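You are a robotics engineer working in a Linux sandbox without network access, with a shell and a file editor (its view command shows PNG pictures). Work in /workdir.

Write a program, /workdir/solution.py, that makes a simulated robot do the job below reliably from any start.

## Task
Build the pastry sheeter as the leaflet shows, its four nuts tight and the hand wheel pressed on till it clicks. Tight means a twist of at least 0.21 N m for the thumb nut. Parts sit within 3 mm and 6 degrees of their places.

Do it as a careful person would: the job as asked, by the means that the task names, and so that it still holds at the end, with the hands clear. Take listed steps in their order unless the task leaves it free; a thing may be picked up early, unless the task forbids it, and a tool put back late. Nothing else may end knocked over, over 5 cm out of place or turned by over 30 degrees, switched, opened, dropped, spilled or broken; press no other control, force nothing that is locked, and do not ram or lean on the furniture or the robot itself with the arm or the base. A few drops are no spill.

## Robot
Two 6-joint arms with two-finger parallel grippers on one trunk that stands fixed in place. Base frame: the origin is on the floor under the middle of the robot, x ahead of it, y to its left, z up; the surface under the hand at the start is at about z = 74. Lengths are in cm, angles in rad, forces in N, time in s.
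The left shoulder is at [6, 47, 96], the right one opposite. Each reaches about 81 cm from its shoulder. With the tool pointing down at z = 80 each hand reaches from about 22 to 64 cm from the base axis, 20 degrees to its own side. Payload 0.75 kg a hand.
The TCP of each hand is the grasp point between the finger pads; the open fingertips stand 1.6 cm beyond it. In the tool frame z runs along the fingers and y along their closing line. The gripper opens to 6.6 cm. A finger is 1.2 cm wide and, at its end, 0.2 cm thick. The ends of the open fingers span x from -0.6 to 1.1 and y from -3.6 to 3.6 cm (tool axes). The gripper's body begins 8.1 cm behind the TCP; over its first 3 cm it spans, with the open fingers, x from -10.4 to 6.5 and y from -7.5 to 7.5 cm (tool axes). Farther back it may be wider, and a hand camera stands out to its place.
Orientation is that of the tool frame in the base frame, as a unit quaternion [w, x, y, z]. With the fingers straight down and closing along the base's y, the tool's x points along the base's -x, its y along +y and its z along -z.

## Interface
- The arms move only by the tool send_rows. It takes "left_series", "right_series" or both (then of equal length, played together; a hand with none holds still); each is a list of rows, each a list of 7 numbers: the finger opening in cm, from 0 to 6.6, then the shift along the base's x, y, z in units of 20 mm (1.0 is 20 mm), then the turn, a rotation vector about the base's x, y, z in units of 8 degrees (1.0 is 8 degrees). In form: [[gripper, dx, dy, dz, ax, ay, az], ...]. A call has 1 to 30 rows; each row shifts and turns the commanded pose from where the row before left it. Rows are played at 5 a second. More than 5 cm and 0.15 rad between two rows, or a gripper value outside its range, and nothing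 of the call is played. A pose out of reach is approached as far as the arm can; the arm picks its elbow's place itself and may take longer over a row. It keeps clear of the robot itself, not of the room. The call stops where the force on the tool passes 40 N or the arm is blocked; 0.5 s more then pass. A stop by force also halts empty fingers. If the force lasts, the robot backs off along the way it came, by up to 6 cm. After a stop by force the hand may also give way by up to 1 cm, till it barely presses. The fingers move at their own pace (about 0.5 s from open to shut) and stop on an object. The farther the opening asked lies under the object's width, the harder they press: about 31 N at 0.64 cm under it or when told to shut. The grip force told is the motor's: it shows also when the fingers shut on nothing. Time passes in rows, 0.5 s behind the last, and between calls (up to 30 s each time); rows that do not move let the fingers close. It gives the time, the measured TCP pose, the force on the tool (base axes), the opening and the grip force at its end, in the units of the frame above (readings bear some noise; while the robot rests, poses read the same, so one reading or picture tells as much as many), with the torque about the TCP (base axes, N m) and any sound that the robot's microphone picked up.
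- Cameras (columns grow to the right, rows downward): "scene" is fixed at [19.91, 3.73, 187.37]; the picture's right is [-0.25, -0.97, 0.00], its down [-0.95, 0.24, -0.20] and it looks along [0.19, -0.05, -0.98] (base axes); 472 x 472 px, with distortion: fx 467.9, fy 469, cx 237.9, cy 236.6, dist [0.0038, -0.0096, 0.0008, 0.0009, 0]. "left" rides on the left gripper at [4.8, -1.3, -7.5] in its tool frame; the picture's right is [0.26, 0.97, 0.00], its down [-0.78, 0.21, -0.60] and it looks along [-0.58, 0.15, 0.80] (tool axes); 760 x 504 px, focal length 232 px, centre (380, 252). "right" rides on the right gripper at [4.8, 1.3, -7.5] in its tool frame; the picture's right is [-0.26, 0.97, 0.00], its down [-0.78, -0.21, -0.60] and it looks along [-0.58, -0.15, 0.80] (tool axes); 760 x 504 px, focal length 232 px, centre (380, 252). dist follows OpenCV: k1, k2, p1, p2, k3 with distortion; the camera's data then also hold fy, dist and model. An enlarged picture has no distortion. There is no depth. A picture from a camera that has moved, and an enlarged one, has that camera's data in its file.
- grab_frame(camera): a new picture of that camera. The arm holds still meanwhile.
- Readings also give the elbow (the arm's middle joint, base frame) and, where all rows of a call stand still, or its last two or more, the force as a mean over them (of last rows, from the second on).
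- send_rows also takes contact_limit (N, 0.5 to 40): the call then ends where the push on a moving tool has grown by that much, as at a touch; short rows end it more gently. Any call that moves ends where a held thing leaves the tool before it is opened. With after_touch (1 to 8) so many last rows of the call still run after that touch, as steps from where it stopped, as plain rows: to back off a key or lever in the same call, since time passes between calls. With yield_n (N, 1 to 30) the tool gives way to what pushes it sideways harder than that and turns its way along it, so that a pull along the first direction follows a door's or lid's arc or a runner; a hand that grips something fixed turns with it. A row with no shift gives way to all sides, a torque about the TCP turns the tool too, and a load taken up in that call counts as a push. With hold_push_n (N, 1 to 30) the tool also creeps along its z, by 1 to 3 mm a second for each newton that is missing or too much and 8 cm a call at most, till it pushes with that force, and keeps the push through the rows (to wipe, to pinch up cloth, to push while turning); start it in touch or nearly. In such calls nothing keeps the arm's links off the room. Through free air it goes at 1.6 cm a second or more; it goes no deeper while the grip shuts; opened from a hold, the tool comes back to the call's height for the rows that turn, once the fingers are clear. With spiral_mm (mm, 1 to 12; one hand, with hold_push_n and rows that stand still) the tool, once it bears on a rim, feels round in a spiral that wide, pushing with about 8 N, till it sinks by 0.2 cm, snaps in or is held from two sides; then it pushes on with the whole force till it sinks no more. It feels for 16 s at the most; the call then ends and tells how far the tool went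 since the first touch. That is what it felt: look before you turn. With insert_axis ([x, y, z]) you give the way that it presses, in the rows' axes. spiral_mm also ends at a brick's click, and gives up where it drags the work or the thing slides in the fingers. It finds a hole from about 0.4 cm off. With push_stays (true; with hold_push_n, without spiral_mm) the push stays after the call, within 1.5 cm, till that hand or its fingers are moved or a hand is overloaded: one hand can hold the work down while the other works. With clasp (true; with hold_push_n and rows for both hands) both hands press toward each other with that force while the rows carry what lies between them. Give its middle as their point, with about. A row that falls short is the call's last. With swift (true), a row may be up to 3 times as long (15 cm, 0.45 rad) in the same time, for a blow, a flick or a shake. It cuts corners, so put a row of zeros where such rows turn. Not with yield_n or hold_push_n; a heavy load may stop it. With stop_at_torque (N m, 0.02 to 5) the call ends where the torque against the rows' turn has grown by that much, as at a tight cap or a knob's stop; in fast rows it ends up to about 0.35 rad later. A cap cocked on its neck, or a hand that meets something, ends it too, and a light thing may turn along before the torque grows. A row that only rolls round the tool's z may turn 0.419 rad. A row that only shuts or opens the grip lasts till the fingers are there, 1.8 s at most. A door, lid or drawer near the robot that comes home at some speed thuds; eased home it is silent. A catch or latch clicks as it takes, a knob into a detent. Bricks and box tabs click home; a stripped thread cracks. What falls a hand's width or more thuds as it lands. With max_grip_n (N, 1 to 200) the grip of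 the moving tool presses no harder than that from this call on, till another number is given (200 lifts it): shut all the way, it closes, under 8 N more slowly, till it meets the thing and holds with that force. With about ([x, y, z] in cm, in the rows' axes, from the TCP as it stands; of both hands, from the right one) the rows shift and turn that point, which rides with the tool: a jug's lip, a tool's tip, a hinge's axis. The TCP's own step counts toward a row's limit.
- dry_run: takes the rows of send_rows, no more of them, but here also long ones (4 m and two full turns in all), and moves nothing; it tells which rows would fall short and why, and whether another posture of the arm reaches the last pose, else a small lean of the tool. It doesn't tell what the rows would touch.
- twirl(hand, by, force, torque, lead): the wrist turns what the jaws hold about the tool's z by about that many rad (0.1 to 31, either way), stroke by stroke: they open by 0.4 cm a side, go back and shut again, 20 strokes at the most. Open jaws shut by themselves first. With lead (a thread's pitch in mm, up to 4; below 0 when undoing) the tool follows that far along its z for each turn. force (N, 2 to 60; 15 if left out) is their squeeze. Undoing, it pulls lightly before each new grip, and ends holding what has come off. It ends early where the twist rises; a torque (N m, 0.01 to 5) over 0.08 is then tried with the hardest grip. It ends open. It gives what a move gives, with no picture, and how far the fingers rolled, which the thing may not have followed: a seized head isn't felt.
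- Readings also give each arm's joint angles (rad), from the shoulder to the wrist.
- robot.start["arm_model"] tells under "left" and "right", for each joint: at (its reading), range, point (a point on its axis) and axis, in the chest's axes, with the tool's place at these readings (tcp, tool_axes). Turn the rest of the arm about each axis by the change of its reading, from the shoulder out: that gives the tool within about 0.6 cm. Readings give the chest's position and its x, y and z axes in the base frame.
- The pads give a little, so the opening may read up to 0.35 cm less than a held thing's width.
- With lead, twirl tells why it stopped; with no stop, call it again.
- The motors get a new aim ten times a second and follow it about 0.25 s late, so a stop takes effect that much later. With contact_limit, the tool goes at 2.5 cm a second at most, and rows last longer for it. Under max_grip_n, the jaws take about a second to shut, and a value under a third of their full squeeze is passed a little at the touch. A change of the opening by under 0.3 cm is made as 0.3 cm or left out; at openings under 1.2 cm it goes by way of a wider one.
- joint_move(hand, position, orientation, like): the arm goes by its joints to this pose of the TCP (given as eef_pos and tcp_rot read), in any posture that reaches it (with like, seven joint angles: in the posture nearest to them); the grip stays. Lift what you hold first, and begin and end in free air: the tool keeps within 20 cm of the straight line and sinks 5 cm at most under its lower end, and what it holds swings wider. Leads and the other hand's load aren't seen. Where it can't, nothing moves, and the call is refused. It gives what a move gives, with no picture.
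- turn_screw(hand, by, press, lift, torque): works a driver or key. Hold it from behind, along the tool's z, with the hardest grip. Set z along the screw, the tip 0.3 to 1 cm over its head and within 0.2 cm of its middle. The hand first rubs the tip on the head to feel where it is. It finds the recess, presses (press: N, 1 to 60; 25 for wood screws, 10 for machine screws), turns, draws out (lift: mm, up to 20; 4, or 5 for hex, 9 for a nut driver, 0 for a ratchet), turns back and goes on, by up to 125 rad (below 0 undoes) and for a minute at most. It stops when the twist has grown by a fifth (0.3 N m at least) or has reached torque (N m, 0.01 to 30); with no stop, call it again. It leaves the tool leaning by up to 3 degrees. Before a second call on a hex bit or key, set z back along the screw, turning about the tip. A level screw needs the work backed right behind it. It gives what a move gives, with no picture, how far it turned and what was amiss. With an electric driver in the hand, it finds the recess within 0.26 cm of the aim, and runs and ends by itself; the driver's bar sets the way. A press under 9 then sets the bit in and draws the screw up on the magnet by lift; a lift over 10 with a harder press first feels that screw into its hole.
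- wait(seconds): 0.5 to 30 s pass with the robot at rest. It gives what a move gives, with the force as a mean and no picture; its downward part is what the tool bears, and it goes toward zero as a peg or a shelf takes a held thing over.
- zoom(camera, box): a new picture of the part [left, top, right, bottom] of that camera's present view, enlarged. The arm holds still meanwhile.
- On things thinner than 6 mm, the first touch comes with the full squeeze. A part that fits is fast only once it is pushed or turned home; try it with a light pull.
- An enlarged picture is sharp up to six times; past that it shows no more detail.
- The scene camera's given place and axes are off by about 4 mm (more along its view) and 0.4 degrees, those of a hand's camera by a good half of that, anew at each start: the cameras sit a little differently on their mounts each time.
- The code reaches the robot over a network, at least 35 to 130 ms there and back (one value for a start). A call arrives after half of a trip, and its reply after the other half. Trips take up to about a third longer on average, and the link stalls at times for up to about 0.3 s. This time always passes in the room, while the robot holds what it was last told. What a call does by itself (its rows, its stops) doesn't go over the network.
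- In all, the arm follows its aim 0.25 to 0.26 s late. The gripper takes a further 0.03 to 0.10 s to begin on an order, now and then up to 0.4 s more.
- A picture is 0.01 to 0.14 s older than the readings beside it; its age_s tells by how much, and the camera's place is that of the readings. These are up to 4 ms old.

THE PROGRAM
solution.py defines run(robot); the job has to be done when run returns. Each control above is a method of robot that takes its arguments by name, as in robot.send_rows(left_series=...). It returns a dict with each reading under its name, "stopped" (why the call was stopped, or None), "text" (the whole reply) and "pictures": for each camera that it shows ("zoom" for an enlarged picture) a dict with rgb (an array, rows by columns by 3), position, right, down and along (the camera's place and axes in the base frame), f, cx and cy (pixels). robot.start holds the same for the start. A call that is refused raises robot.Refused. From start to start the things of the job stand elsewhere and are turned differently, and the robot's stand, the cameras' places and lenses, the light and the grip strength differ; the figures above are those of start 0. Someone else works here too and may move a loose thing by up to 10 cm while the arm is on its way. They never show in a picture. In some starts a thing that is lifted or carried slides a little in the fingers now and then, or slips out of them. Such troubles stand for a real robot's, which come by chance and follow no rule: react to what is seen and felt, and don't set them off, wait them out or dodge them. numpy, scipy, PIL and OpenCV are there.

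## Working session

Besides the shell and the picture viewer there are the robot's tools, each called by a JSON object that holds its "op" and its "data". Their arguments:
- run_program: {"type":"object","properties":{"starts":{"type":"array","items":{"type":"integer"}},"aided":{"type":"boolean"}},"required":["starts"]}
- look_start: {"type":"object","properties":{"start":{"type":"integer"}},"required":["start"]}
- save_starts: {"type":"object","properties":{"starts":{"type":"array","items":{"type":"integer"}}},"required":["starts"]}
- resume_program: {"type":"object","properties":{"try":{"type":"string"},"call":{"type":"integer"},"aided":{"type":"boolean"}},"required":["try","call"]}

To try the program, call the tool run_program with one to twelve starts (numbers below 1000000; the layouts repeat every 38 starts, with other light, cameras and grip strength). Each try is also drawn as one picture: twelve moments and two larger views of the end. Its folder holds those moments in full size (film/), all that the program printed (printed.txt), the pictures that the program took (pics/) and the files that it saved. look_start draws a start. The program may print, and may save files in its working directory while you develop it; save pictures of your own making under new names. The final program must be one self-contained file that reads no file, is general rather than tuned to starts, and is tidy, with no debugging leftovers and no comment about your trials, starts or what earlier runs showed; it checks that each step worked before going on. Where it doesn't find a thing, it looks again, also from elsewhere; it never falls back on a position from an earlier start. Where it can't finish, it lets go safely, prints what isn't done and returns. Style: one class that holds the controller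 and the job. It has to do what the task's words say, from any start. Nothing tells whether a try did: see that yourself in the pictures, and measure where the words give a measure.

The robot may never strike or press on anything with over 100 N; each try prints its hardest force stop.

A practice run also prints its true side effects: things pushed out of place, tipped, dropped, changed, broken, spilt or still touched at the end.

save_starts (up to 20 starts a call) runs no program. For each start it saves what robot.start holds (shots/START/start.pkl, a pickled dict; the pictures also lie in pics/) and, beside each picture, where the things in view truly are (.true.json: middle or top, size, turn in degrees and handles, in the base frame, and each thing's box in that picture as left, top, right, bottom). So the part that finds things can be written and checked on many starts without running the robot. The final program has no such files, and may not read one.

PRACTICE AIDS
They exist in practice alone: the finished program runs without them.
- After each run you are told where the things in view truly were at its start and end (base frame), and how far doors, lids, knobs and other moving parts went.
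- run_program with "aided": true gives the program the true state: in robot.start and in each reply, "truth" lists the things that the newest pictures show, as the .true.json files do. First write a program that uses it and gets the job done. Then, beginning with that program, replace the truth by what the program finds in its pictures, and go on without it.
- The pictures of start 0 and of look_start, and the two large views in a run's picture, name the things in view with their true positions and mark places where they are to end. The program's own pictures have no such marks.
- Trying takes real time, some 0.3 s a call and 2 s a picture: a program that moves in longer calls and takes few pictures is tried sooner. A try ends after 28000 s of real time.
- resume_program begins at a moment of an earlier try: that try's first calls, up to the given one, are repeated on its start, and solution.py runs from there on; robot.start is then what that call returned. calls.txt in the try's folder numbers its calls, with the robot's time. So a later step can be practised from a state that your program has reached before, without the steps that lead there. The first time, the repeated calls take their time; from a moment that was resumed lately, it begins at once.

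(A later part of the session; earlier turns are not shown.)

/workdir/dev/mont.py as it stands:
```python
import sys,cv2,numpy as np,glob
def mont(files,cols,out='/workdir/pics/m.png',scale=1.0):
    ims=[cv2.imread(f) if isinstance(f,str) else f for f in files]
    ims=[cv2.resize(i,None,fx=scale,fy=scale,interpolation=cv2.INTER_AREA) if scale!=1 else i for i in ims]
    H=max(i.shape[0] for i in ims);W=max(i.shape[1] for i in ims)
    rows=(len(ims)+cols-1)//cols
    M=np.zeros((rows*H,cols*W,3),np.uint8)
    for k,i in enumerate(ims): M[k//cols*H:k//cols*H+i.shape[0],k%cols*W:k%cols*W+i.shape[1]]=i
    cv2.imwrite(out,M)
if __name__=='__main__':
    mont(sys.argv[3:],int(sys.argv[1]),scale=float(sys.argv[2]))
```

```bash
cd /workdir; cat dev/ev.sh; for k in 9 23 29 11; do echo == $k; grep -E 'Trouble|DONE|FAILED|HEARD' runs/052_start$k/log.txt | cut -c1-150 | tail -20; done; for k in 9 23 29; do echo == $k; awk '/plan hand wheel/{f=1} f' runs/052_start$k/log.txt | grep -v -E 'settle|slide' | cut -c1-170 | tail -45; done
```

```text
#!/bin/sh
for d in /workdir/runs/$1*; do echo "== $(basename $d)"; grep 'rouble\|NUDGE\|PUSH\|MACHINE\|Giving\|FLIPPED\|HEARD\|STOP\|SHORT\|SEEK\|DONE\|FAILED\|Error\|INJECT\|MAKE_OUT\|survey.*r[0-9]' $d/log.txt | grep -v 'sank and bears\|raise \|injected\|thud\|rouble: stopped' | sed 's/send_rows stopped in//; s/  */ /g; s/; the commanded.*//' | cut -c1-${2:-110} | uniq -c | sed 's/^ *1 *//' | head -${3:-30}; done
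== 9
Trouble: the hand wheel has missed the axle
Trouble: the hand wheel has missed the axle
Trouble: the hand wheel is not where it was
FAILED time cap
    if time.time()-T0>60*CAP[0]: print('FAILED time cap'); raise KeyError('cap')
818 m24 FAILED cpu 129
== 23
Trouble: the hand wheel has missed the axle
Trouble: the hand wheel is not where it was
Trouble: the hand wheel is out of reach
Trouble: the hand wheel is out of reach
FAILED time cap
    if time.time()-T0>60*CAP[0]: print('FAILED time cap'); raise KeyError('cap')
836 m27 FAILED cpu 193
== 29
Trouble: the hand wheel has missed the axle
Trouble: the hand wheel has missed the axle
FAILED time cap
    if time.time()-T0>60*CAP[0]: print('FAILED time cap'); raise KeyError('cap')
802 m26 FAILED cpu 118
== 11
Trouble: the black block does not go on
Trouble: the bridge plate does not go on
   HEARD 789 heard: snap
796 m29 DONE cpu 107
== 9
788 m23 RECOVER [3.47, 1.26]
    790 feel hand whee sc 0.39 n 55 mm[-12.3  -8.7   4.1] deg[-4.8  8.2 -0.5]
    791 feel hand whee sc 0.30 n 139 mm[-3.  -0.3 37. ] deg[-17.3  27.2   0.5]
    792 feel hand whee sc 0.44 n 125 mm[-32.9 -22.   22.6] deg[-25.5  41.6  -0.6]
792 m23 plan hand wheel 0s None
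799 m23 plan hand wheel 0s cost 40.7 right +2.7/+72 
    805 sight hand whee sc 0.23 n 70 mm[  9.    4.7 -10.4] deg[93.3 50.3 81.7]
    805 MAKE_OUT hand whee r3 sc 0.13 n 132 at [29.1 -1.  73.9] up 0/90 2s
Trouble: the hand wheel is not where it was
805 m23 RECOVER [3.47, 2.55]
818 m24 survey hawh(37,-1)r0
818 m24 plan hand wheel 1s cost 44.6 left +0.0/+20 via [ 30. -10.  86.] +2.7/+75
FAILED time cap
Traceback (most recent call last):
  File "solution.py", line 10, in run
    CAP[0]=(time.time()-T0)/60+7; s.persist(s.mount,SEATS[17]); s.persist(s.stand_back)
                                  ~~~~~~~~~^^^^^^^^^^^^^^^^^^^
  File "/workdir/dev/job.py", line 2261, in persist
    return step(*arguments)
  File "/workdir/dev/wrap.py", line 104, in mount
    save(s,'s%d'%[x is seat for x in SEATS].index(True)); return super().mount(seat)
                                                                 ~~~~~~~~~~~~~^^^^^^
  File "/workdir/dev/job.py", line 2137, in mount
    self.pick(plan.hand, plan.part, plan.pose, plan.grasp)
    ~~~~~~~~~^^^^^^^^^^^^^^^^^^^^^^^^^^^^^^^^^^^^^^^^^^^^^
  File "/workdir/dev/job.py", line 1882, in pick
    self.travel(hand, lifted(pose @ grasp.pose, 5.0, way))
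    ~~~~~~~~~~~^^^^^^^^^^^^^^^^^^^^^^^^^^^^^^^^^^^^^^^^^^^
  File "/workdir/dev/job.py", line 1343, in travel
    self.follow(hand, leg, 3.5 if hand.part else 4.5)
    ~~~~~~~~~~~^^^^^^^^^^^^^^^^^^^^^^^^^^^^^^^^^^^^^^
  File "/workdir/dev/job.py", line 1257, in follow
    self.send(hand, aims[1:] + [aims[-1]])
    ~~~~~~~~~^^^^^^^^^^^^^^^^^^^^^^^^^^^^^
  File "/workdir/dev/wrap.py", line 63, in send
    try: super().send(hand,aims,**k)
         ~~~~~~~~~~~~^^^^^^^^^^^^^^^
  File "/workdir/dev/job.py", line 1204, in send
    self.reading = self.robot.send_rows(**{hand.side + "_series": rows}, **options)
                   ~~~~~~~~~~~~~~~~~~~~^^^^^^^^^^^^^^^^^^^^^^^^^^^^^^^^^^^^^^^^^^^^
  File "/workdir/dev/wrap.py", line 11, in g
    if time.time()-T0>60*CAP[0]: print('FAILED time cap'); raise KeyError('cap')
                                                           ^^^^^^^^^^^^^^^^^^^^^
KeyError: 'cap'
818 m24 FAILED cpu 129
== 23
781 m24 MACHINE sc 0.00 mm[0. 0. 0.] deg[ 0.  0. -0.]
793 m24 survey hawh(31,4)?3r180
    795 search hand whee sc 0.31 n 212 mm[0.9 0.4 5.1] deg[-2.3  7.2 -8.5]
    795 MAKE_OUT hand whee r9 sc 0.73 n 226 at [31.6  4.2 76.9] up 145/55 13s
795 m24 plan hand wheel 0s None
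    798 shut 0.00
804 m25 NUDGE hand wheel [31.56  4.22] [0. 4.]
    808 search hand whee sc 0.75 n 217 mm[-2.2 -4.1 -1.4] deg[  1.   -3.7 -10.4]
    808 MAKE_OUT hand whee r9 sc 0.87= n 217 at [31.1  8.1 76.9] up 148/59 13s
808 m25 plan hand wheel 0s None
Trouble: the hand wheel is out of reach
808 m25 RECOVER [2.55, 0.0]
821 m26 survey hawh(31,8)?4r180
    823 search hand whee sc 0.40 n 211 mm[ 1.   0.2 -0.6] deg[-12.5   9.6   6.5]
    823 MAKE_OUT hand whee r9 sc 0.61 n 217 at [31.1  8.1 76.8] up 149/59 13s
823 m26 plan hand wheel 0s None
Trouble: the hand wheel is out of reach
823 m26 RECOVER [2.55, 1.19]
835 m27 survey hawh(31,8)?6r180
FAILED time cap
Traceback (most recent call last):
  File "solution.py", line 10, in run
    CAP[0]=(time.time()-T0)/60+7; s.persist(s.mount,SEATS[17]); s.persist(s.stand_back)
                                  ~~~~~~~~~^^^^^^^^^^^^^^^^^^^
  File "/workdir/dev/job.py", line 2261, in persist
    return step(*arguments)
  File "/workdir/dev/wrap.py", line 104, in mount
    save(s,'s%d'%[x is seat for x in SEATS].index(True)); return super().mount(seat)
                                                                 ~~~~~~~~~~~~~^^^^^^
  File "/workdir/dev/job.py", line 2122, in mount
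    self.search(seat.kind)
    ~~~~~~~~~~~^^^^^^^^^^^
  File "/workdir/dev/job.py", line 1585, in search
    view = self.aimed_at(self.hand_view(hand, target + rectangle((-half, half), (-half, half), 0)), sought)
                         ~~~~~~~~~~~~~~^^^^^^^^^^^^^^^^^^^^^^^^^^^^^^^^^^^^^^^^^^^^^^^^^^^^^^^^^^^
  File "/workdir/dev/job.py", line 1416, in hand_view
    picture = self.zoom(hand.side, centre, half)
  File "/workdir/dev/job.py", line 1384, in zoom
    return self.robot.zoom(camera=camera, box=box_corners)["pictures"]["zoom"]
           ~~~~~~~~~~~~~~~^^^^^^^^^^^^^^^^^^^^^^^^^^^^^^^^
  File "/workdir/dev/wrap.py", line 11, in g
    if time.time()-T0>60*CAP[0]: print('FAILED time cap'); raise KeyError('cap')
                                                           ^^^^^^^^^^^^^^^^^^^^^
KeyError: 'cap'
836 m27 FAILED cpu 193
== 29
Trouble: the hand wheel has missed the axle
781 m25 RECOVER [1.28, 3.48]
    783 feel hand whee sc 0.47 n 54 mm[-7.9 -5.7  5.8] deg[-4.2  4.9  0. ]
796 m26 survey 
796 m26 plan hand wheel 0s cost 7.1 left +3.3/+80 
    800 sight_base base sc 0.00 n 0 mm[0. 0. 0.] deg[ 0.  0. -0.]
    801 feel hand whee sc 0.63 n 57 mm[-2.3 -1.3  7. ] deg[-7.5 13.9  0.1]
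FAILED time cap
Traceback (most recent call last):
  File "solution.py", line 10, in run
    CAP[0]=(time.time()-T0)/60+7; s.persist(s.mount,SEATS[17]); s.persist(s.stand_back)
                                  ~~~~~~~~~^^^^^^^^^^^^^^^^^^^
  File "/workdir/dev/job.py", line 2261, in persist
    return step(*arguments)
  File "/workdir/dev/wrap.py", line 104, in mount
    save(s,'s%d'%[x is seat for x in SEATS].index(True)); return super().mount(seat)
                                                                 ~~~~~~~~~~~~~^^^^^^
  File "/workdir/dev/job.py", line 2143, in mount
    self.press_on(plan.hand, seat)
    ~~~~~~~~~~~~~^^^^^^^^^^^^^^^^^
  File "/workdir/dev/wrap.py", line 113, in press_on
    save(s,'press'); super().press_on(hand,seat)
                     ~~~~~~~~~~~~~~~~^^^^^^^^^^^
  File "/workdir/dev/job.py", line 2054, in press_on
    tool, _ = self.line_up(hand, seat)
              ~~~~~~~~~~~~^^^^^^^^^^^^
  File "/workdir/dev/job.py", line 2001, in line_up
    self.follow(hand, self.posture(hand, tools), pace * 2.5, learn)
    ~~~~~~~~~~~^^^^^^^^^^^^^^^^^^^^^^^^^^^^^^^^^^^^^^^^^^^^^^^^^^^^
  File "/workdir/dev/job.py", line 1257, in follow
    self.send(hand, aims[1:] + [aims[-1]])
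    ~~~~~~~~~^^^^^^^^^^^^^^^^^^^^^^^^^^^^^
  File "/workdir/dev/wrap.py", line 63, in send
    try: super().send(hand,aims,**k)
         ~~~~~~~~~~~~^^^^^^^^^^^^^^^
  File "/workdir/dev/job.py", line 1204, in send
    self.reading = self.robot.send_rows(**{hand.side + "_series": rows}, **options)
                   ~~~~~~~~~~~~~~~~~~~~^^^^^^^^^^^^^^^^^^^^^^^^^^^^^^^^^^^^^^^^^^^^
  File "/workdir/dev/wrap.py", line 11, in g
    if time.time()-T0>60*CAP[0]: print('FAILED time cap'); raise KeyError('cap')
                                                           ^^^^^^^^^^^^^^^^^^^^^
KeyError: 'cap'
802 m26 FAILED cpu 118
```

```bash
cd /workdir && for k in 9 23 29; do echo == $k; ls runs/052_start$k/state*press*; awk '/plan hand wheel/{f=1} f' runs/052_start$k/log.txt | awk '{print} /missed the axle/{exit}' | cut -c1-150 | tail -24; done; grep -n -i -B1 -A8 'wheel' src/b_sheeter.py | head -90
```

```text
== 9
runs/052_start9/state_0703_press.pkl
runs/052_start9/state_0769_press.pkl
    686 settle 1 mm[-0.3 -0.1 -0.4] deg[ 0.2 -0.2 -0. ]
    687 shut 2.27
    688 slide [ 0.4 -0.3  2. ] F[-2.  3. -9.] d47.3
    689 feel hand whee sc 0.63 n 198 mm[-0.3 -0.5  0.1] deg[-0.5  1.2 -0.4]
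689 m17 plan hand wheel 0s cost 42.7 left +0.0/+21 via [ 30. -10.  86.] +2.7/+75
    691 feel hand whee sc 0.67 n 200 mm[ 0.3  0.4 -0.3] deg[-0.1 -0.2 -0. ]
    694 sight hand whee sc 0.67 n 154 mm[-2.2 -1.3 -0.3] deg[ 0.4 -0.8  0.1]
    695 slide [-0.5 -1.1 -2.7] F[ -8. -10.   4.] d28.5
    696 sight hand whee sc 0.56 n 136 mm[-0.  -0.7 -0.5] deg[ 0.1 -0.3  1.2]
    697 settle 1 mm[-0.6 -0.3 -0.4] deg[0.2 0.1 0.1]
    698 slide [-0.2 -0.  -0.2] F[ -8. -10.   4.] d29.9
    699 settle 1 mm[-0.8 -0.3 -0.1] deg[-0.3  0.1  0.3]
    700 shut 1.26
    703 feel hand whee sc 0.65 n 53 mm[-0.  -0.3  0. ] deg[-0.7  0.3 -0.2]
703 m18 plan hand wheel 0s cost 13.3 right +2.7/+75 
    710 sight_base base sc 0.00 n 0 mm[0. 0. 0.] deg[ 0.  0. -0.]
    711 feel hand whee sc 0.72 n 50 mm[ 0.2  0.1 -0.4] deg[ 0.5 -0.7 -0.3]
    712 slide [-0.5  0.6 -4.8] F[ 32.   6. -11.] d57.3
    713 settle 1 mm[-0.3  2.8  2.3] deg[-1.9 -0.9  1.1]
    714 slide [ 1.1 -1.  -3.8] F[ 28.   7. -11.] d56.3
   STOP 715 send_rows stopped in row 2 (right hand): it sank and bears again, or is held from two sides; the commanded pos
    715 SEEK [-33.9 -10.9  18.5] [ 0.5 -2.4 -2.1]
    716 SEEK thrust 20 [0.4 1.8 5. ] [ 0.  -0.2  0.4]
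Trouble: the hand wheel has missed the axle
== 23
runs/052_start23/state_0732_press.pkl
713 m21 plan hand wheel 0s cost 43.2 right -0.1/+20 via [ 30. -10.  86.] +2.7/+72
    716 feel hand whee sc 0.54 n 178 mm[-0.2 -0.9 -0. ] deg[-0.1  0.2 -0. ]
    719 sight hand whee sc 0.68 n 133 mm[ 2.5 -0.4  2.2] deg[-0.1 -0.1  0.8]
    720 slide [-0.1  0.6 -0.2] F[-6. 14.  4.] d43.3
    721 sight hand whee sc 0.67 n 136 mm[-5.5 -0.6 -1.4] deg[-0.2  1.4 -0.8]
    722 settle 1 mm[-1.   0.6  0.3] deg[-0.2 -0.1  0.3]
    723 slide [-0.2 -0.  -0.6] F[-7. 14.  4.] d44.9
    728 settle 5 mm[0.4 1.  0.3] deg[-0.2 -0.2  0. ]
    729 shut 1.28
    732 feel hand whee sc 0.64 n 85 mm[ 1.4  0.6 -2.5] deg[ 0.9 -4.3  1. ]
732 m22 plan hand wheel 0s cost 48.1 left +2.9/+68 
    739 sight_base base sc 0.00 n 0 mm[0. 0. 0.] deg[ 0.  0. -0.]
    740 feel hand whee sc 0.65 n 92 mm[-0.7  0.7  1.8] deg[-0.3  3.8 -0.2]
    741 slide [1.2 1.2 0.5] F[-29.   7.   6.] d57.8
    742 sight_base base sc 0.00 n 0 mm[0. 0. 0.] deg[ 0.  0. -0.]
    743 feel hand whee sc 0.62 n 85 mm[ 0.3  0.1 -0. ] deg[ 0.1 -0.6 -0.1]
    744 slide [ 0.4 -0.6 -0.1] F[ 3. -0. -1.] d57.6
    747 settle 3 mm[0.1 0.3 0.7] deg[-0.1  0.1  0.3]
    748 slide [-0.3 -0.  -0.1] F[ 30.  -9. -11.] d56.5
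   STOP 749 send_rows stopped in row 2 (left hand): it sank and bears again, or is held from two sides; the commanded pose
    749 SEEK [-15.5   9.2   7.2] [-0.1 -1.   1.2]
   STOP 750 send_rows stopped in row 12 (left hand): the force on the tool passed its limit at 40 N (the readings are from
    750 SEEK thrust 20 [-0.3  0.7  1.1] [-0.1 -0.3 -0.5]
Trouble: the hand wheel has missed the axle
== 29
runs/052_start29/state_0693_press.pkl
runs/052_start29/state_0768_press.pkl
runs/052_start29/state_0796_press.pkl
    673 settle 1 mm[-0.7  0.6  0.4] deg[0.1 0.  0.2]
    674 shut 2.29
    675 slide [-0.7 -1.1 -1.2] F[ -1.  -2. -11.] d37.1
    676 feel hand whee sc 0.73 n 166 mm[-0.5  0.6 -0.5] deg[ 0.1  0.  -0. ]
676 m20 plan hand wheel 1s cost 34.9 right +0.0/+20 via [ 30. -10.  96.] +2.7/+75
    678 feel hand whee sc 0.56 n 167 mm[ 0.2 -0.1 -0.2] deg[0.1 0.1 0.1]
    681 sight hand whee sc 0.69 n 137 mm[-5.  -1.4  0.4] deg[-0.1  0.7  0.3]
    682 slide [-0.7  1.2 -3.5] F[-3. 16. -0.] d48.5
    683 sight hand whee sc 0.64 n 125 mm[ 0.5  0.  -0. ] deg[-0.1  0.1  0. ]
    685 settle 2 mm[-0.3 -0.2  0. ] deg[0.2 0.  0.4]
    686 slide [-0.9  0.5 -1. ] F[-6. 17. -1.] d49.4
    689 settle 3 mm[ 0.8 -0.1 -0.5] deg[ 0.  -0.1 -0.3]
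    690 shut 1.28
    693 feel hand whee sc 0.72 n 53 mm[ 0.1  0.4 -1.5] deg[ 0.6 -2.   0.2]
693 m21 plan hand wheel 0s cost 4.8 left +2.9/+73 
    702 sight_base base sc 0.00 n 0 mm[0. 0. 0.] deg[ 0.  0. -0.]
    703 feel hand whee sc 0.67 n 53 mm[-0.3  0.1  0. ] deg[0.  0.1 0. ]
    704 slide [1.1 0.1 2.9] F[ 22.  -8. -11.] d54.2
    706 settle 2 mm[-0.7 -0.5  0.2] deg[-0.  -0.1  0. ]
    707 slide [0.5 1.8 0.7] F[ 20.  -7. -11.] d53.2
   STOP 708 send_rows stopped in row 2 (left hand): it sank and bears again, or is held from two sides; the commanded pose
    708 SEEK [-34.   12.6  10.5] [-0.4 -0.6  1.9]
    709 SEEK thrust 20 [-0.1  0.2  0.4] [ 0.1 -0.1 -0.3]
Trouble: the hand wheel has missed the axle
11-def sheeter_base():
12:    """The base; its feed side, with the long pegs, is towards -y and its hand wheel towards +x."""
13-    pieces = [box((-10.95, 10.95), (-8.95, 8.95), (0, PLATE))]
14-    for x, y in POSTS:
15-        pieces += [rod((x, y, 0), 2, 0.395, (PLATE, POST_TOP - 0.1), (0, 0)), ring((x, y, POST_TOP), 2, 0.29)]
16-    for x, (y, top) in product((6.0, -6.0), ((-5.5, 8.7), (5.5, 7.3))):
17-        pieces.append(box((x - 0.67, x + 0.67), (y - 2.47, y + 2.47), (PLATE, SUPPORT_TOP - 0.03)))
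18-        for peg in (y - 1.5, y + 1.5):
19-            pieces += [rod((x, peg, 0), 2, 0.29, (SUPPORT_TOP, top - 0.1), (0, 0), 2),
20-                       ring((x, peg, top), 2, 0.22, weight=2)]
--
23-
24:def hand_wheel():
25-    return join(rod((0, 0, 0), 2, 3.6, (0, 0.78)), ring((0, 0, 0), 2, 0.63),
26-                rod((0, 0, 0), 2, 1.2, (0.78, 2.8), (None, 0)), ring((0, 0, 3.0), 2, 1.0),
27-                rod((2.7, 0, 0), 2, 0.7, (0.78, 4.8), (None, 0), 2), ring((2.7, 0, 5.1), 2, 0.4))
28-
29-
30-def thumb_nut():
31-    return join(rod((0, 0, 0), 2, 1.385, (0.51, 1.5), (1.365, 1.353)), ring((0, 0, 1.5), 2, 0.48, weight=2),
32-                rod((0, 0, 0), 2, 0.78, (0, 0.51), (None, 0), 0.3), ring((0, 0, 0), 2, 0.46))
--
131-
132:def wheel_kind():
133:    """A wheel is held by its hub; where the axle points away from the robot, by its crank from beyond the rim."""
134-    rescues = [grasp for stance in turn(0, 90) @ turn(2, np.arange(-225, 46, 30))
135-               for grasp in fallen(stance, grasps([(0, -0.39, 2.8)], 0.78, leans=(-30, 0, 30)))]
136-    holds = grasps([(0, 0, 2.0)], 2.35, range(0, 360, 15))
137-    holds += askew(grasps([(0, 0, 2.1)], 2.35, range(0, 360, 30)), (-20, -10, 10, 20), (0,))
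138-    holds += fallen(np.eye(4), grasps([(2.7, 0, 3.9)], 1.4, range(0, 360, 20), heft=0.8))
139-    for side in (1, -1):
140-        holds += grasps([(2.7, 0, 4.0)], 1.4, np.arange(60, 121, 15) - 90 * side, side * np.arange(102, 109, 3), 2.7)
141:    return kind("hand wheel", hand_wheel(), "black", holds, 1, turn(2, [0]), range(0, 360, 12), [(0,), (180,)], rescues,
142-                mass=0.1, sure=0.36)
143-
144-
145-def nut_kind():
146-    shape, holds = thumb_nut(), grasps([(0, 0, 1.15)], 2.75, (0,), FINE_LEANS)
147-    rescues = (fallen(lying(shape, 180), holds) + fallen(lying(shape, 0, 90), grasps([(0, 0, 1.4)], 2.75))
148-               + fallen(lying(shape, 90), grasps([(0, 0.25, 1.4)], 1.5)))
149-    return kind("thumb nut", shape, "yellow", holds, 4, turn(2, np.arange(0, 360, 15)), rests=[(0,), (90,), (180,)],
--
155-              "green", grasps([(x, 0, 1.8) for x in (-2.4, -1.2, 0, 1.2, 2.4)], 1.5, heft=0.4), 1, mass=0.2)
156:BED, GUIDE, WHEEL, NUT = bed_kind(), guide_kind(), wheel_kind(), nut_kind()
157-LONG_ROLLER, SHORT_ROLLER = roller_kind("long-axle roller", 12.8), roller_kind("short-axle roller", 9.8)
158-BLACK, RED, WHITE = block_kind("black", 4.2, [4.2]), block_kind("red", 4.4, [0, 4.4]), block_kind("white", 2.4, [0])
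159:KINDS = (BASE, BRIDGE, BED, LONG_ROLLER, SHORT_ROLLER, WHEEL, RED, BLACK, WHITE, GUIDE, NUT)
160-
161-
162-def seat(part, pose, entry, fall=0.0, way=UP, free=None, tilts=(0,)):
163-    """A part's place on the base.
164-
165-    It meets its pins entry before it and may be let go up to fall before it.  Where the arm does not reach otherwise,
166-    it may be set on the pins at one of the tilts, and then rights itself.
167-    """
--
185-         *(seat(NUT, shift(x, y, THREAD_FOOT + THREAD_LENGTH), 0.6) for x, y in POSTS),
186:         seat(WHEEL, shift(10.8, 0, PLATE + 4.2) @ turn(1, 90), 2.0, way=(1, 0, 0),
187-              free=turn(2, np.arange(0, 360, 5)))]
```

```bash
cd /workdir && ls runs/052_start29/ov | tail -32 | tr '\n' ' '; ls runs/052_start29/film | tr '\n' ' '; awk '/missed the axle/{f=1} f' runs/052_start29/log.txt | head -12 | cut -c1-150; awk '/missed the axle/{f=1} f' runs/052_start23/log.txt | head -12 | cut -c1-150;  awk '/missed the axle/{f=1} f' runs/052_start9/log.txt | head -12 | cut -c1-150; python3 dev/mont.py 3 0.8 runs/052_start29/ov/0693_feel.jpg runs/052_start29/ov/0702_sight_base.jpg runs/052_start29/ov/0703_feel.jpg runs/052_start9/ov/0710_sight_base.jpg runs/052_start9/ov/0711_feel.jpg runs/052_start23/ov/0743_feel.jpg
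```

```text
0649_sight.jpg 0651_sight.jpg 0657_feel.jpg 0659_feel.jpg 0668_make_out.jpg 0668_mo.pkl 0668_sight.jpg 0670_sight.jpg 0676_feel.jpg 0678_feel.jpg 0681_sight.jpg 0683_sight.jpg 0693_feel.jpg 0702_sight_base.jpg 0703_feel.jpg 0711_feel.jpg 0712_feel.jpg 0737_make_out.jpg 0737_mo.pkl 0737_sight.jpg 0742_sight.jpg 0744_sight.jpg 0751_feel.jpg 0754_feel.jpg 0759_sight.jpg 0761_sight.jpg 0768_feel.jpg 0775_sight_base.jpg 0776_feel.jpg 0783_feel.jpg 0800_sight_base.jpg 0801_feel.jpg 00_0s.png 01_41s.png 02_81s.png 03_154s.png 04_219s.png 05_302s.png 06_420s.png 07_583s.png 08_760s.png 09_940s.png 10_1071s.png 11_1201s.png Trouble: the hand wheel has missed the axle
709 m22 RECOVER [1.28, 3.48]
    710 slide [ 4.4 -2.2 13.9] F[-19.   6.   4.] d52.6
    711 feel hand whee sc 0.32 n 52 mm[-2.2 -0.6  8. ] deg[ 0.8 -1.1  0.1]
    712 feel hand whee sc 0.57 n 115 mm[-12.4  -8.6  30.1] deg[-20.3  34.6   0.6]
725 m23 survey 
725 m23 plan hand wheel 0s None
    728 slide [-0.1  0.6 -1.1] F[ 1. -5.  4.] d52.1
    729 slide [ 0.   0.7 -1. ] F[ 1. -2.  5.] d52.0
731 m23 plan hand wheel 1s None
    737 sight hand whee sc 0.27 n 228 mm[ 3.8  4.9 -3.6] deg[-16.7 -11.6  -6. ]
    737 MAKE_OUT hand whee r3 sc 0.69 n 279 at [22.3  1.1 73.7] up 1/91 3s
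Trouble: the hand wheel has missed the axle
750 m23 RECOVER [1.28, 3.48]
    751 slide [ 4.6 -1.2 16.6] F[-30.   8.   6.] d58.1
    752 feel hand whee sc 0.45 n 64 mm[-8.4 -2.1  6.9] deg[-2.2  9.1 -0.2]
752 m23 plan hand wheel 0s None
    758 slide [ 3.8 -2.6 17. ] F[ 2. -4.  6.] d50.5
    759 slide [ 4.3 -2.3 17. ] F[ 3. -4.  5.] d50.4
761 m23 plan hand wheel 0s cost 34.1 left +2.7/+72 
    766 sight hand whee sc 0.03 n 21 mm[  2.7 -28.7 -16.9] deg[ 71.3  19.6 -10.4]
    766 MAKE_OUT hand whee r3 sc 0.14 n 124 at [26.5  0.4 77.4] up 142/56 2s
Trouble: the hand wheel is not where it was
766 m24 RECOVER [2.55, 3.48]
Trouble: the hand wheel has missed the axle
716 m19 RECOVER [3.47, 1.26]
    717 slide [ 2.7  2.5 17.9] F[-27.  -6.   5.] d56.0
    718 feel hand whee sc 0.46 n 51 mm[ 8.4  4.3 -2.3] deg[ 3.1 -4.8 -0.2]
731 m20 survey 
731 m20 plan hand wheel 0s None
    733 slide [ 4.   5.1 14. ] F[ 6.  8. 15.] d51.2
    734 slide [1.8 1.7 3.6] F[4. 4. 7.] d51.2
736 m20 plan hand wheel 0s cost 33.9 right +2.7/+75 
    739 sight hand whee sc 0.26 n 45 mm[ -8.4   5.6 -10.3] deg[-80.7 -46.7  33.8]
    739 MAKE_OUT hand whee r3 sc 0.61 n 240 at [30.5 -3.  73.8] up 0/90 3s
739 m20 plan hand wheel 2s cost 45.0 left +0.0/+20 via [ 30. -10.  86.] +2.7/+75
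```

View /workdir/pics/m.png

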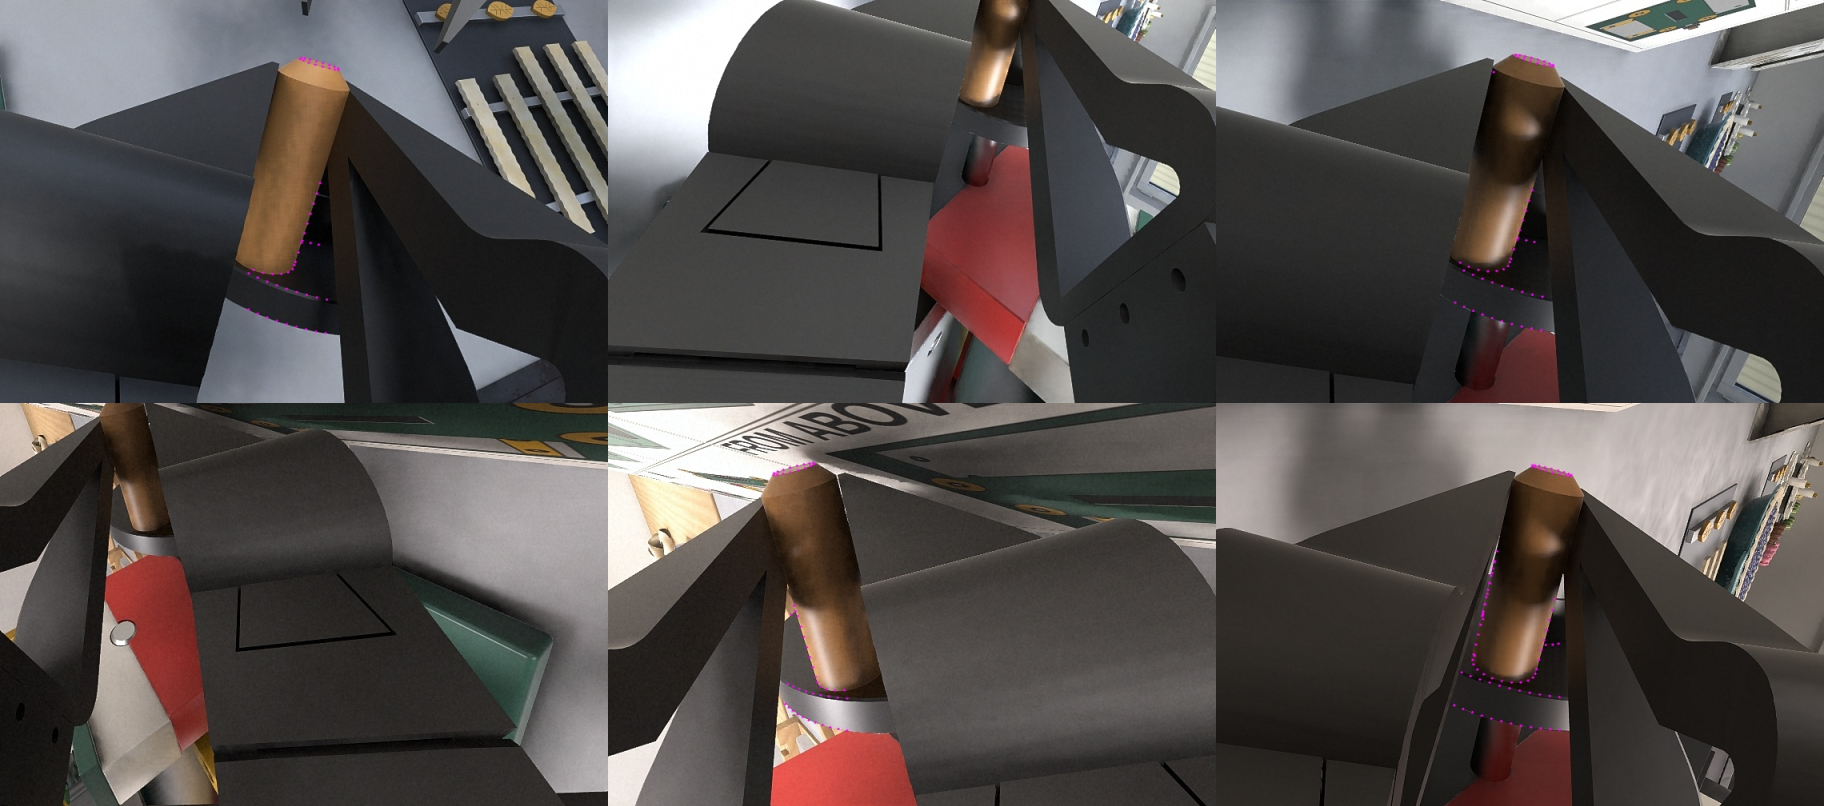

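```bash
cd /workdir && cat src/d_planning.py; sed -n 1,10p src/b_sheeter.py; sed -n 34,130p src/b_sheeter.py
```

```text
# ---------------------------------------------------------------- choosing grasps

HOPELESS, RELAY = 65.0, 5.0
TAKING, LEAVING, NUT_OPENING = (1.2,), (0.0, 0.6), 4.2
TIGHT, LEAST_TIGHT = 0.30, 0.23  # N m over the twist that the wrist shows when a nut runs free
BULK = np.array([(x, side * y, z) for side in (1, -1) for x, y, z in (
    (-2.8, 7.6, -7.4), (2.5, 7.6, -7.4), (6.4, 2.4, -6.9), (-10.5, 2.3, -9.4), (-11.4, 2.3, -12.3), (0, 3.5, -23.0))])


def strain(hand, tools, load=0.0, lifts=True):
    """What it costs an arm to hold its tool at the poses: stretch, load, joint limits, lean, and what is round it."""
    if tools.size > 200_000 and len(tools) > 1:
        return np.concatenate([strain(hand, half, load, lifts) for half in np.array_split(tools, 2)])
    joints, stretch = joints_for(hand.side, tools)
    joints = joints - hand.offsets
    room = np.minimum(joints - JOINT_LIMITS[0], JOINT_LIMITS[1] - joints).min(-1)
    bulk = carry(tools, BULK)
    x, _, z = np.moveaxis(bulk, -1, 0)
    beyond = (x - 0.25 * (z - TABLE)).max(-1) - np.maximum(hand.far_edge, tools[..., 0, 3] + 3)
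    lean, moment = np.degrees(np.arccos(np.clip(-tools[..., 2, 2], -1, 1))), moments(joints, load)[0]
    return (np.interp(stretch, (52, 56, 58.3, FULL_STRETCH, 59.4), (0, 0.5, 3, 10, 100))
            + np.interp(room, (-0.02, 0, 0.2), (100, 3, 0)) + np.interp(beyond, (0, 3, 5), (0, 10, 100))
            + np.interp(moment - SAFE_MOMENT, (-1, 5), (0, 6))
            + lifts * np.interp(moment - hand.strength, (-1, 0), (0, 40))
            + np.interp((z - hand.floor[cell_of(bulk)]).min(-1), (0.5, 1, 2.5, 6), (100, 8, 2, 0)) + (lean / 35) ** 2
            + np.interp(off_the_robot(bulk).min(-1), (-0.1, 0, 1.5), (100, 2, 0)))


def vantages(hand, target):
    """Tool poses above everything from which a hand's camera sees a point, and the camera's distances from it."""
    towards = np.degrees(np.arctan2(*(target - SHOULDER[hand.side])[1::-1]))
    spots = np.array([shift(*target[:2], z) @ turn(2, towards + side) @ shift(-back, 0, 0) @ turn(2, -side)
                      for z, side, back in product((94, 99), (-50, 0, 50), (0, 7, 14, 21))])
    leans = turn(0, [-25, 0, 25])[:, None, None] @ turn(1, [0, -15, -30])[:, None] @ turn(2, np.arange(0, 360, 30))
    tools = (spots[:, None] @ leans.reshape(-1, 4, 4) @ FINGERS_DOWN).reshape(-1, 4, 4)
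    ray = carry(inverse(tools @ hand.mount), target[None])[:, 0]
    x, y, z = carry(tools, BULK).T
    off_the_other_hand = (x > 26) | (y * np.sign(SHOULDER[hand.side][1]) > -5)
    good = ((strain(hand, tools) < 3) & (joints_for(hand.side, tools)[1] < 57) & (np.abs(ray[:, 0]) < 0.6 * ray[:, 2])
            & (np.abs(ray[:, 1] + 0.2 * ray[:, 2]) < 0.3 * ray[:, 2]) & ((z > 94) & off_the_other_hand).all(0))
    return tools[good], length(ray[good], axis=1)


def crowding(gaps):
    return np.interp(gaps, (0.03, 0.15, 0.5, 1.0), (100, 3, 0.5, 0))


def spread_for(grasp, slack):
    return round(min(grasp.width + slack, WIDEST), 1)


def site(part, poses, world, slacks, entry=3.0, fall=0.0, way=UP, tilts=0.0, costs=0.0, final=False):
    """Where a part is taken or left: its poses there, their tilts and costs, and the fingers' slacks."""
    return Record(poses=poses, world=world, slacks=slacks, entry=entry, fall=fall, way=way, known={}, final=final,
                  tilts=tilts + np.zeros(len(poses)), costs=costs + tilts / 2, load=part.mass)


def surfaced(part):
    """A part's pose, raised if it was measured as reaching into the table."""
    return lifted(part.pose, max(TABLE - carry(part.pose, part.kind.shape.corners)[:, 2].min(), 0))


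def seat_site(seat, base, world):
    return site(seat.kind, base @ seat.poses, world, LEAVING, seat.entry, seat.fall, base[:3, :3] @ seat.way,
                seat.tilts, final=True)


def machine_before(seat, base):
    """The machine as it will stand when a seat is to be filled."""
    earlier = SEATS[:[other is seat for other in SEATS].index(True)]
    return join(moved(BASE.shape, base), *(moved(other.kind.shape, base @ other.pose) for other in earlier))


def site_strain(hand, grasp_poses, place):
    tools = place.poses @ grasp_poses[..., None, :, :]
    there, before = (strain(hand, lifted(tools, height, place.way), place.load, place.slacks is TAKING)
                     for height in (0, place.entry + 1))
    return np.maximum(there, before) + place.costs


def approach(hand, grasp, place):
    """The best way for a hand with a grasp to work at a site.

    It gives the part's pose, how early to let go, and how far aside the hand keeps until it is nearly there.
    """
    key = hand.side, grasp.pose.tobytes()

    def room(tools):
        return np.min([clearance(gripper(spread_for(grasp, slack)), tools, place.world, 1.3)
                       for slack in place.slacks], 0)

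    if key not in place.known:
        best, costs = Record(cost=HOPELESS, pose=None, fall=0.0), site_strain(hand, grasp.pose, place)
        for k in np.argsort(costs)[:8 + len(costs) // 12]:
            if costs[k] >= best.cost:
                break
            low, high = np.maximum((0, place.fall), 0.045 * place.tilts[k])
            tool, falls = place.poses[k] @ grasp.pose, np.linspace(low, high, int((high - low) / 0.3) + 1)[::-1]
            gaps = np.minimum.accumulate(room(lifted(tool, falls, place.way)))
            for aside in (0.0, 0.5, -0.5)[:3 if place.final else 1]:
                if costs[k] + crowding(gaps[0]) + 4 * abs(aside) < best.cost:
                    above = room(lifted(tool @ shift(0, aside, 0), [high + 1.5, high + 3.5], place.way)) - (0.15, 0.3)
                    totals = costs[k] + crowding(np.minimum(gaps, above.min())) + 1.5 * falls + 4 * abs(aside)
                    way = Record(cost=totals.min(), pose=place.poses[k], fall=falls[totals.argmin()], aside=aside)
                    best = least([best, way])
        place.known[key] = best
    return place.known[key]


def least(outcomes):
    return min(filter(None, outcomes), key=lambda outcome: outcome.cost, default=None)


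def ranked(options, rough, exact):
    """The outcomes of the options from the cheapest up.  An exact cost is never under the rough one."""
    waiting = []
    for k in [*np.argsort(rough)[:np.sum(np.less(rough, HOPELESS))], None]:
        while waiting and waiting[0][0] < (HOPELESS if k is None else rough[k]):
            yield heapq.heappop(waiting)[2]
        if k is not None:
            outcome = exact(*options[k])
            heapq.heappush(waiting, (outcome.cost, k, outcome))


def cheapest(options, rough, exact, patience=np.inf):
    """The best outcome that turns up before so many workable options have been tried; None if all are hopeless."""
    best, lowest = None, HOPELESS
    for k in np.argsort(rough):
        if rough[k] >= lowest or patience <= 0:
            break
        outcome = exact(*options[k])
        if outcome.cost < lowest:
            best, lowest = outcome, outcome.cost
        patience -= outcome.cost < HOPELESS
    return best


def ways(hand, holds, places, part=None):
    """The ways in which a hand can work at all the sites with one grasp, from the best on."""
    extra = np.array([grasp.cost for grasp in holds]) + (part.doubt if part else 0.0)
    poses = np.reshape([grasp.pose for grasp in holds], (-1, 4, 4))

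    def exact(grasp, cost):
        for place in places:
            cost += approach(hand, grasp, place).cost if cost < HOPELESS else 0
        return Record(cost=cost, part=part, hand=hand, grasp=grasp, meeting=None,
                      pose=approach(hand, grasp, places[0]).pose if places else None)

    rough = extra.copy()
    for place in places:
        hopeful = np.flatnonzero(rough < HOPELESS)
        for some in np.array_split(hopeful, 1 + len(hopeful) * len(place.poses) // 50_000):
            rough[some] += site_strain(hand, poses[some], place).min(1)
    return ranked(list(zip(holds, extra)), rough, exact)


def meeting_in_air(part, giver, give, taker, take, world):
    """A pose in which one hand can hold a part out for the other."""
    aloft = shift(0, 0, 200)
    holding = moved(gripper(spread_for(give, 1.2)), aloft @ give.pose)
    turns, gaps = part.alike, np.inf
    for coming, going in ((0, 0), (2.5, 0), (5, 0), (0, 2.5), (0, 5)):
        tools = lifted(aloft @ turns @ take.pose @ shift(0, 0, -coming), going, give.pose[:3, 2])
        gaps = np.minimum(gaps, clearance(gripper(spread_for(take, 1.2)), tools, holding, 2.0))
        turns, gaps = turns[gaps >= 1.0], gaps[gaps >= 1.0]
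        if not len(turns):
            return None
    takes = turns @ take.pose
    tilts = np.array([pointing_down(give.pose[:3, 2] + tool[:3, 2]) for tool in takes])
    spots = np.array([shift(x, y, z) @ turn(2, yaw) for x, y, z, yaw in
                      product((30, 38), (-10, 0, 10), (86, 96), range(0, 360, 20))])
    poses = spots[:, None] @ tilts
    costs = (strain(giver, poses @ give.pose, part.mass) + strain(taker, poses @ takes, part.mass) + 3 * (2.0 - gaps)
             + (poses[..., 2, 3] - 86) / 10)

    def exact(k, j):
        gap = min(clearance(shape, np.array([poses[k, j] @ local]), world)[0] for shape, local in (
            (part.shape, np.eye(4)), (gripper(WIDEST), give.pose), (gripper(WIDEST), takes[j])))
        return Record(cost=costs[k, j] + np.interp(gap, (1, 3), (100, 0)), pose=poses[k, j], taker=taker, take=take,
                      turn=turns[j])

    return cheapest(list(enumerate(costs.argmin(1))), costs.min(1), exact)


def meeting_on_table(part, giver, give, taker, take, world, poses):
    """A free spot at which one hand can set a part down for the other, or for itself."""
    alike = part.alike[part.alike[:, 2, 2] > 0.99][::2 if len(part.alike) > 4 else 1]
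    for tools in (give.pose[None], alike @ take.pose):
        slopes = poses[:, 2] @ tools
        poses = poses[((np.abs(slopes[..., 1]) < 0.5) & (slopes[..., 2] < -0.45)).any(0)]
    poses = poses[length(poses[:, :3, 3] - SHOULDER[taker.side], axis=1) < 72]
    poses = poses[strain(giver, poses @ give.pose) < 12]
    risks = 6 * (poses[:, 2, 2] < 0.5) + np.maximum(poses[:, 0, 3] - 54, 0) / 2
    costs = risks + strain(giver, poses @ give.pose) + strain(taker, poses[:, None] @ alike @ take.pose).min(1)

    def exact(k):
        way = approach(giver, give, site(part, poses[k, None], world, LEAVING, fall=0.9 * (part is BED)))
        onward = approach(taker, take, site(part, poses[k] @ alike, world, TAKING)).cost if way.pose is not None else 0
        return Record(cost=risks[k] + way.cost + onward, pose=poses[k], fall=way.fall, taker=None)

    some = np.argsort(costs)[:150]
    return cheapest(some[:, None], costs[some], exact, 6)


def best_push(hand, body, way, distance, world):
    """The best pose from which a hand's shut fingertips can push a body along the table."""
    middle, (bottom, top) = body.bounds[0, :3], np.percentile(body.dots[:, 2], (0, 100))
    level = max(bottom - 0.2, TABLE + min(0.4, (top - TABLE) / 4))
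    backs = np.arange(0, 12, 0.2)
    edge = backs[depth_outside(middle - np.outer(backs, way), body.planes) < 0.1].max()
    headings = turn(2, np.arange(0, 360, 30))
    leans = headings[:, None, None] @ turn(1, [10, 20, 30, 38, 46])[:, None] @ headings @ FINGERS_DOWN
    tools = shift(*middle[:2], 0) @ leans.reshape(-1, 4, 4) @ shift(-0.25, 0, -1.6)
    tools[:, 2, 3] += [level - fingertip_level(tool, 0.0) for tool in tools]
    leads = np.repeat([1.2, 2.2, 3.4], len(tools))
    tools = np.concatenate([lifted(tools, -edge - lead, way) for lead in np.unique(leads)])
    costs = np.maximum(strain(hand, lifted(tools, 3.0)), strain(hand, lifted(tools, distance + 1, way)))
    costs += strain(hand, tools) / 2 + leads + 40 * (hand.floor[cell_of(carry(tools, PAD[None])[:, 0])] - TABLE)
    costs += (top - bottom) * np.maximum(0.6 - tools[:, :3, 2] @ way, 0)

    def exact(tool, lead, cost):
        gaps = clearance(gripper(0.0), lifted(tool, np.arange(0, lead + 0.5, 0.25), way), body, 1.0, floor=0)
        touch = 0.25 * np.argmax(gaps < 0.1)
        path = np.r_[lifted(tool, [1.5, 3.0]), lifted(tool, np.linspace(0, touch + distance, 6), way)]
        gap = min(gaps[0], clearance(gripper(0.0), path, world, 1.0, floor=0).min()) if gaps[0] > 0.2 else 0
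        cost += 2 * crowding(gap) + (top - bottom) * max(lead - touch - 0.8, 0)
        return Record(cost=cost, hand=hand, tool=tool, way=way, touch=touch, distance=distance)

    some = np.argsort(costs)[:400]
    return cheapest(list(zip(tools[some], leads[some], costs[some])), costs[some], exact, 5)


def best_stroke(hand, nut, world):
    """The arc over which a hand can best turn a nut clockwise, leaning towards its shoulder if it has to.

    The more it leans, the more samples of the twist it takes to tell when the nut is tight.
    """
    best, angles = Record(worth=0.0), np.arange(0, -4 * np.pi, -0.1)
    for lean in (0, -10, 10, -20, 20, -30, 30):
        grasp = turn(1, lean) @ FINGERS_DOWN @ shift(0, 0, -1.1)
        grasp = lifted(grasp, 0.35 - fingertip_level(grasp, 2.7))
        tools = nut @ spin(2, angles) @ grasp
        costs = strain(hand, tools)
        good = (costs < 3.5) & (clearance(gripper(NUT_OPENING), tools, world, 1.0) > 0.15)
        for run in np.split(np.arange(len(angles)), np.flatnonzero(~good)):
            run = run[good[run]]
            worth = len(run) / (3 + costs[run].mean() + abs(lean) / 8) if len(run) > 4 else 0.0
            if worth > best.worth:
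                best = Record(worth=worth, hand=hand, grasp=spin(2, angles[run[0]]) @ grasp, arc=0.1 * (len(run) - 1),
                              samples=1 + abs(lean) // 6)
    return best


# ---------------------------------------------------------------- the sheeter

PLATE, SUPPORT_TOP, THREAD_FOOT, POST_TOP = 1.3, 6.9, 12.9, 14.25
THREAD_LENGTH, PITCH = 0.75, 0.125
FINE_LEANS = range(-50, 51, 5)
POSTS = list(product((8.8, -8.8), (2.8, -2.8)))



def grasps(points, width, yaws=(0, 180), leans=range(-50, 51, 10), heft=0.1):
    """Tool poses in a part's frame that put the pads on the points, leaning about the closing line."""
    return [Record(pose=shift(*point) @ turn(2, yaw) @ turn(1, lean) @ FINGERS_DOWN @ shift(*-PAD), width=width,
                   cost=heft * point[0] ** 2, square=None, final=True, sink=0.0)
            for point, yaw, lean in product(points, yaws, leans)]


def fingertip_level(tool, opening):
    return carry(tool, gripper(opening).corners[-64:])[:, 2].min()


def askew(holds, tilts=range(-24, 25, 8), yaws=range(-42, 43, 14)):
    """Grasps that meet a part at an angle.  They reach farther, but only serve to bring it nearer."""
    turned = []
    for grasp, tilt, yaw in product(holds, tilts, yaws):
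        pad, angle = carry(grasp.pose, PAD[None])[0], np.radians(np.hypot(tilt, yaw))
        slant = to_pose(np.r_[np.radians(tilt) * np.cross(grasp.pose[:3, 1], UP), pad])
        pose = slant @ turn(2, yaw) @ shift(*-pad) @ grasp.pose
        width = round(min(grasp.width / np.cos(angle) + 2 * np.tan(angle), WIDEST), 1)
        rise = min(fingertip_level(grasp.pose, width), 0.3) - fingertip_level(pose, min(width + 1.2, WIDEST))
        if angle and rise < 0.9:
            turned.append(Record(pose=lifted(pose, max(rise, 0)), width=width, square=grasp.pose, final=False,
                                 cost=grasp.cost + 2 + (tilt / 10) ** 2 + abs(yaw) / 12, sink=0.0))
    return turned


def lying(shape, roll, pitch=0):
    """The pose in which a shape rests with its middle over the origin, rolled about its length or stood on end."""
    turned = turn(1, pitch) @ turn(0, roll)
    corners = carry(turned, shape.corners)
    return shift(*-corners[:16, :2].mean(0), -corners[:, 2].min()) @ turned


def fallen(stance, holds):
    """Grasps, given for a part as it lies in a stance, that only serve to set it down anew."""
    back = inverse(stance)
    return [changed(grasp, pose=back @ grasp.pose, square=None if grasp.square is None else back @ grasp.square,
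                    final=False) for grasp in holds]


def kind(name, shape, colour, holds, count=2, alike=turn(2, [0, 180]), headings=(0, -5, 5), rests=((0,),), rescues=(),
         stand=None, mass=0.05, flip=None, sure=0.44):
    """A kind of part.

    alike are the turns that leave it the same; headings and flip leave only its outline the same.  Its first stance
    is the one in which it is laid out; rescues are further grasps for when it has fallen.  A close fit is trusted
    from the score sure on.
    """
    stances = [shift(0, 0, -stand.corners[:, 2].min())] if stand else []
    return Record(name=name, shape=shape, colour=colour, grasps=holds, count=count, alike=alike, headings=headings,
                  stances=stances + [lying(shape, *rest) for rest in rests], rescues=list(rescues), stand=stand,
                  mass=mass, flip=flip, sure=sure)


def block_kind(colour, height, grooves):
    shape = bearing_block(height, grooves)
    points = [(x, 0, height - 1.0) for x in (-3.2, -1.6, 0, 1.6, 3.2)]
    holds = grasps(points, 2.0, leans=FINE_LEANS) + askew(grasps(points[1:4:2], 2.0))
    across = grasps([(x, 0, 1.3) for x in (-3, -1.6, 1.6, 3)], height)
    across += askew(grasps([(0, 0, 1.3)], height), (-14, 0, 14), (-14, 0, 14))
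    rests = [(0,), (90,), (0, 90)] + [(-90,), (180,)] * (len(grooves) == 1)
    return kind(colour + " block", shape, colour, holds, rests=rests,
                flip=lying(shape, 180) if len(grooves) == 1 else None,
                rescues=fallen(lying(shape, 90), across) + fallen(lying(shape, 180), holds))


def roller_kind(name, stub):
    cradle = join(*(slab((x - 0.7, x + 0.7), (-3.8, 3.8), (-3.0, 0.8)) for x in (8.4, -8.4)))
    ends = (0,) if stub > 9.8 else (0, 180)
    alike = np.array([turn(2, end) @ turn(0, roll) for end in ends for roll in range(0, 360, 10)])
    holds = grasps([(x, 0, 0.25) for x in (-3, -1.5, 0, 1.5, 3)], 4.0, heft=0.4)
    return kind(name, roller(stub), "steel", holds, 1, alike, stand=cradle, mass=0.3,
                flip=turn(2, 180) if stub > 9.8 else None, sure=0.4)


def bed_kind():
    """A bed that lies flat on the table is pinched with the fingertips sunk down to the table."""
    holds = grasps([(x, 0, 0.35) for x in (-6, -5.25, -4.5, -3, -1.5, 0, 1.5, 3, 4.5, 5.25, 6)], 5.8, heft=0.25)
    for grasp in grasps([(x, 0, 0) for x in (-1.5, 0, 1.5)], 5.8, heft=0.5):
        pose = lifted(grasp.pose, 0.4 - fingertip_level(grasp.pose, 5.8))
        holds.append(changed(grasp, pose=pose, sink=0.4, cost=grasp.cost + 3 + 20 * pose[0, 2] ** 2))
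    rack = join(slab((-4.8, 4.8), (-4.5, 4.5), (-1.15, -0.7)),
                *(slab((x - 0.7, x + 0.7), (-4.5, 4.5), (-1.15, 0)) for x in (4, -4)))
    return kind("dough bed", drilled((14.8, 5.8, 0.5), list(product((6, -6), (1.5, -1.5))), 0.38), "steel", holds,
                stand=rack, mass=0.1, sure=0.52)


def guide_kind():
    shape = drilled((5.4, 1.4, 1.8), [(1.5, 0), (-1.5, 0)], 0.38)
    ends = grasps([(0, 0, 1.2)], 5.4, (90, 270), FINE_LEANS)
    holds = grasps([(x, 0, 1.2) for x in (-2, -1, 0, 1, 2)], 1.4, leans=FINE_LEANS) + ends
    holds += askew(grasps([(0, 0, 1.2)], 1.4, leans=FINE_LEANS), yaws=range(-56, 57, 14))
    across = grasps([(0, 0, 1.15)], 1.8)
    rescues = across + askew(across) + grasps([(0, -0.35, 1.15)], 5.4, (90, 270))
    return kind("dough guide", shape, "yellow", holds, rests=[(0,), (90,)], rescues=fallen(lying(shape, 90), rescues))
```

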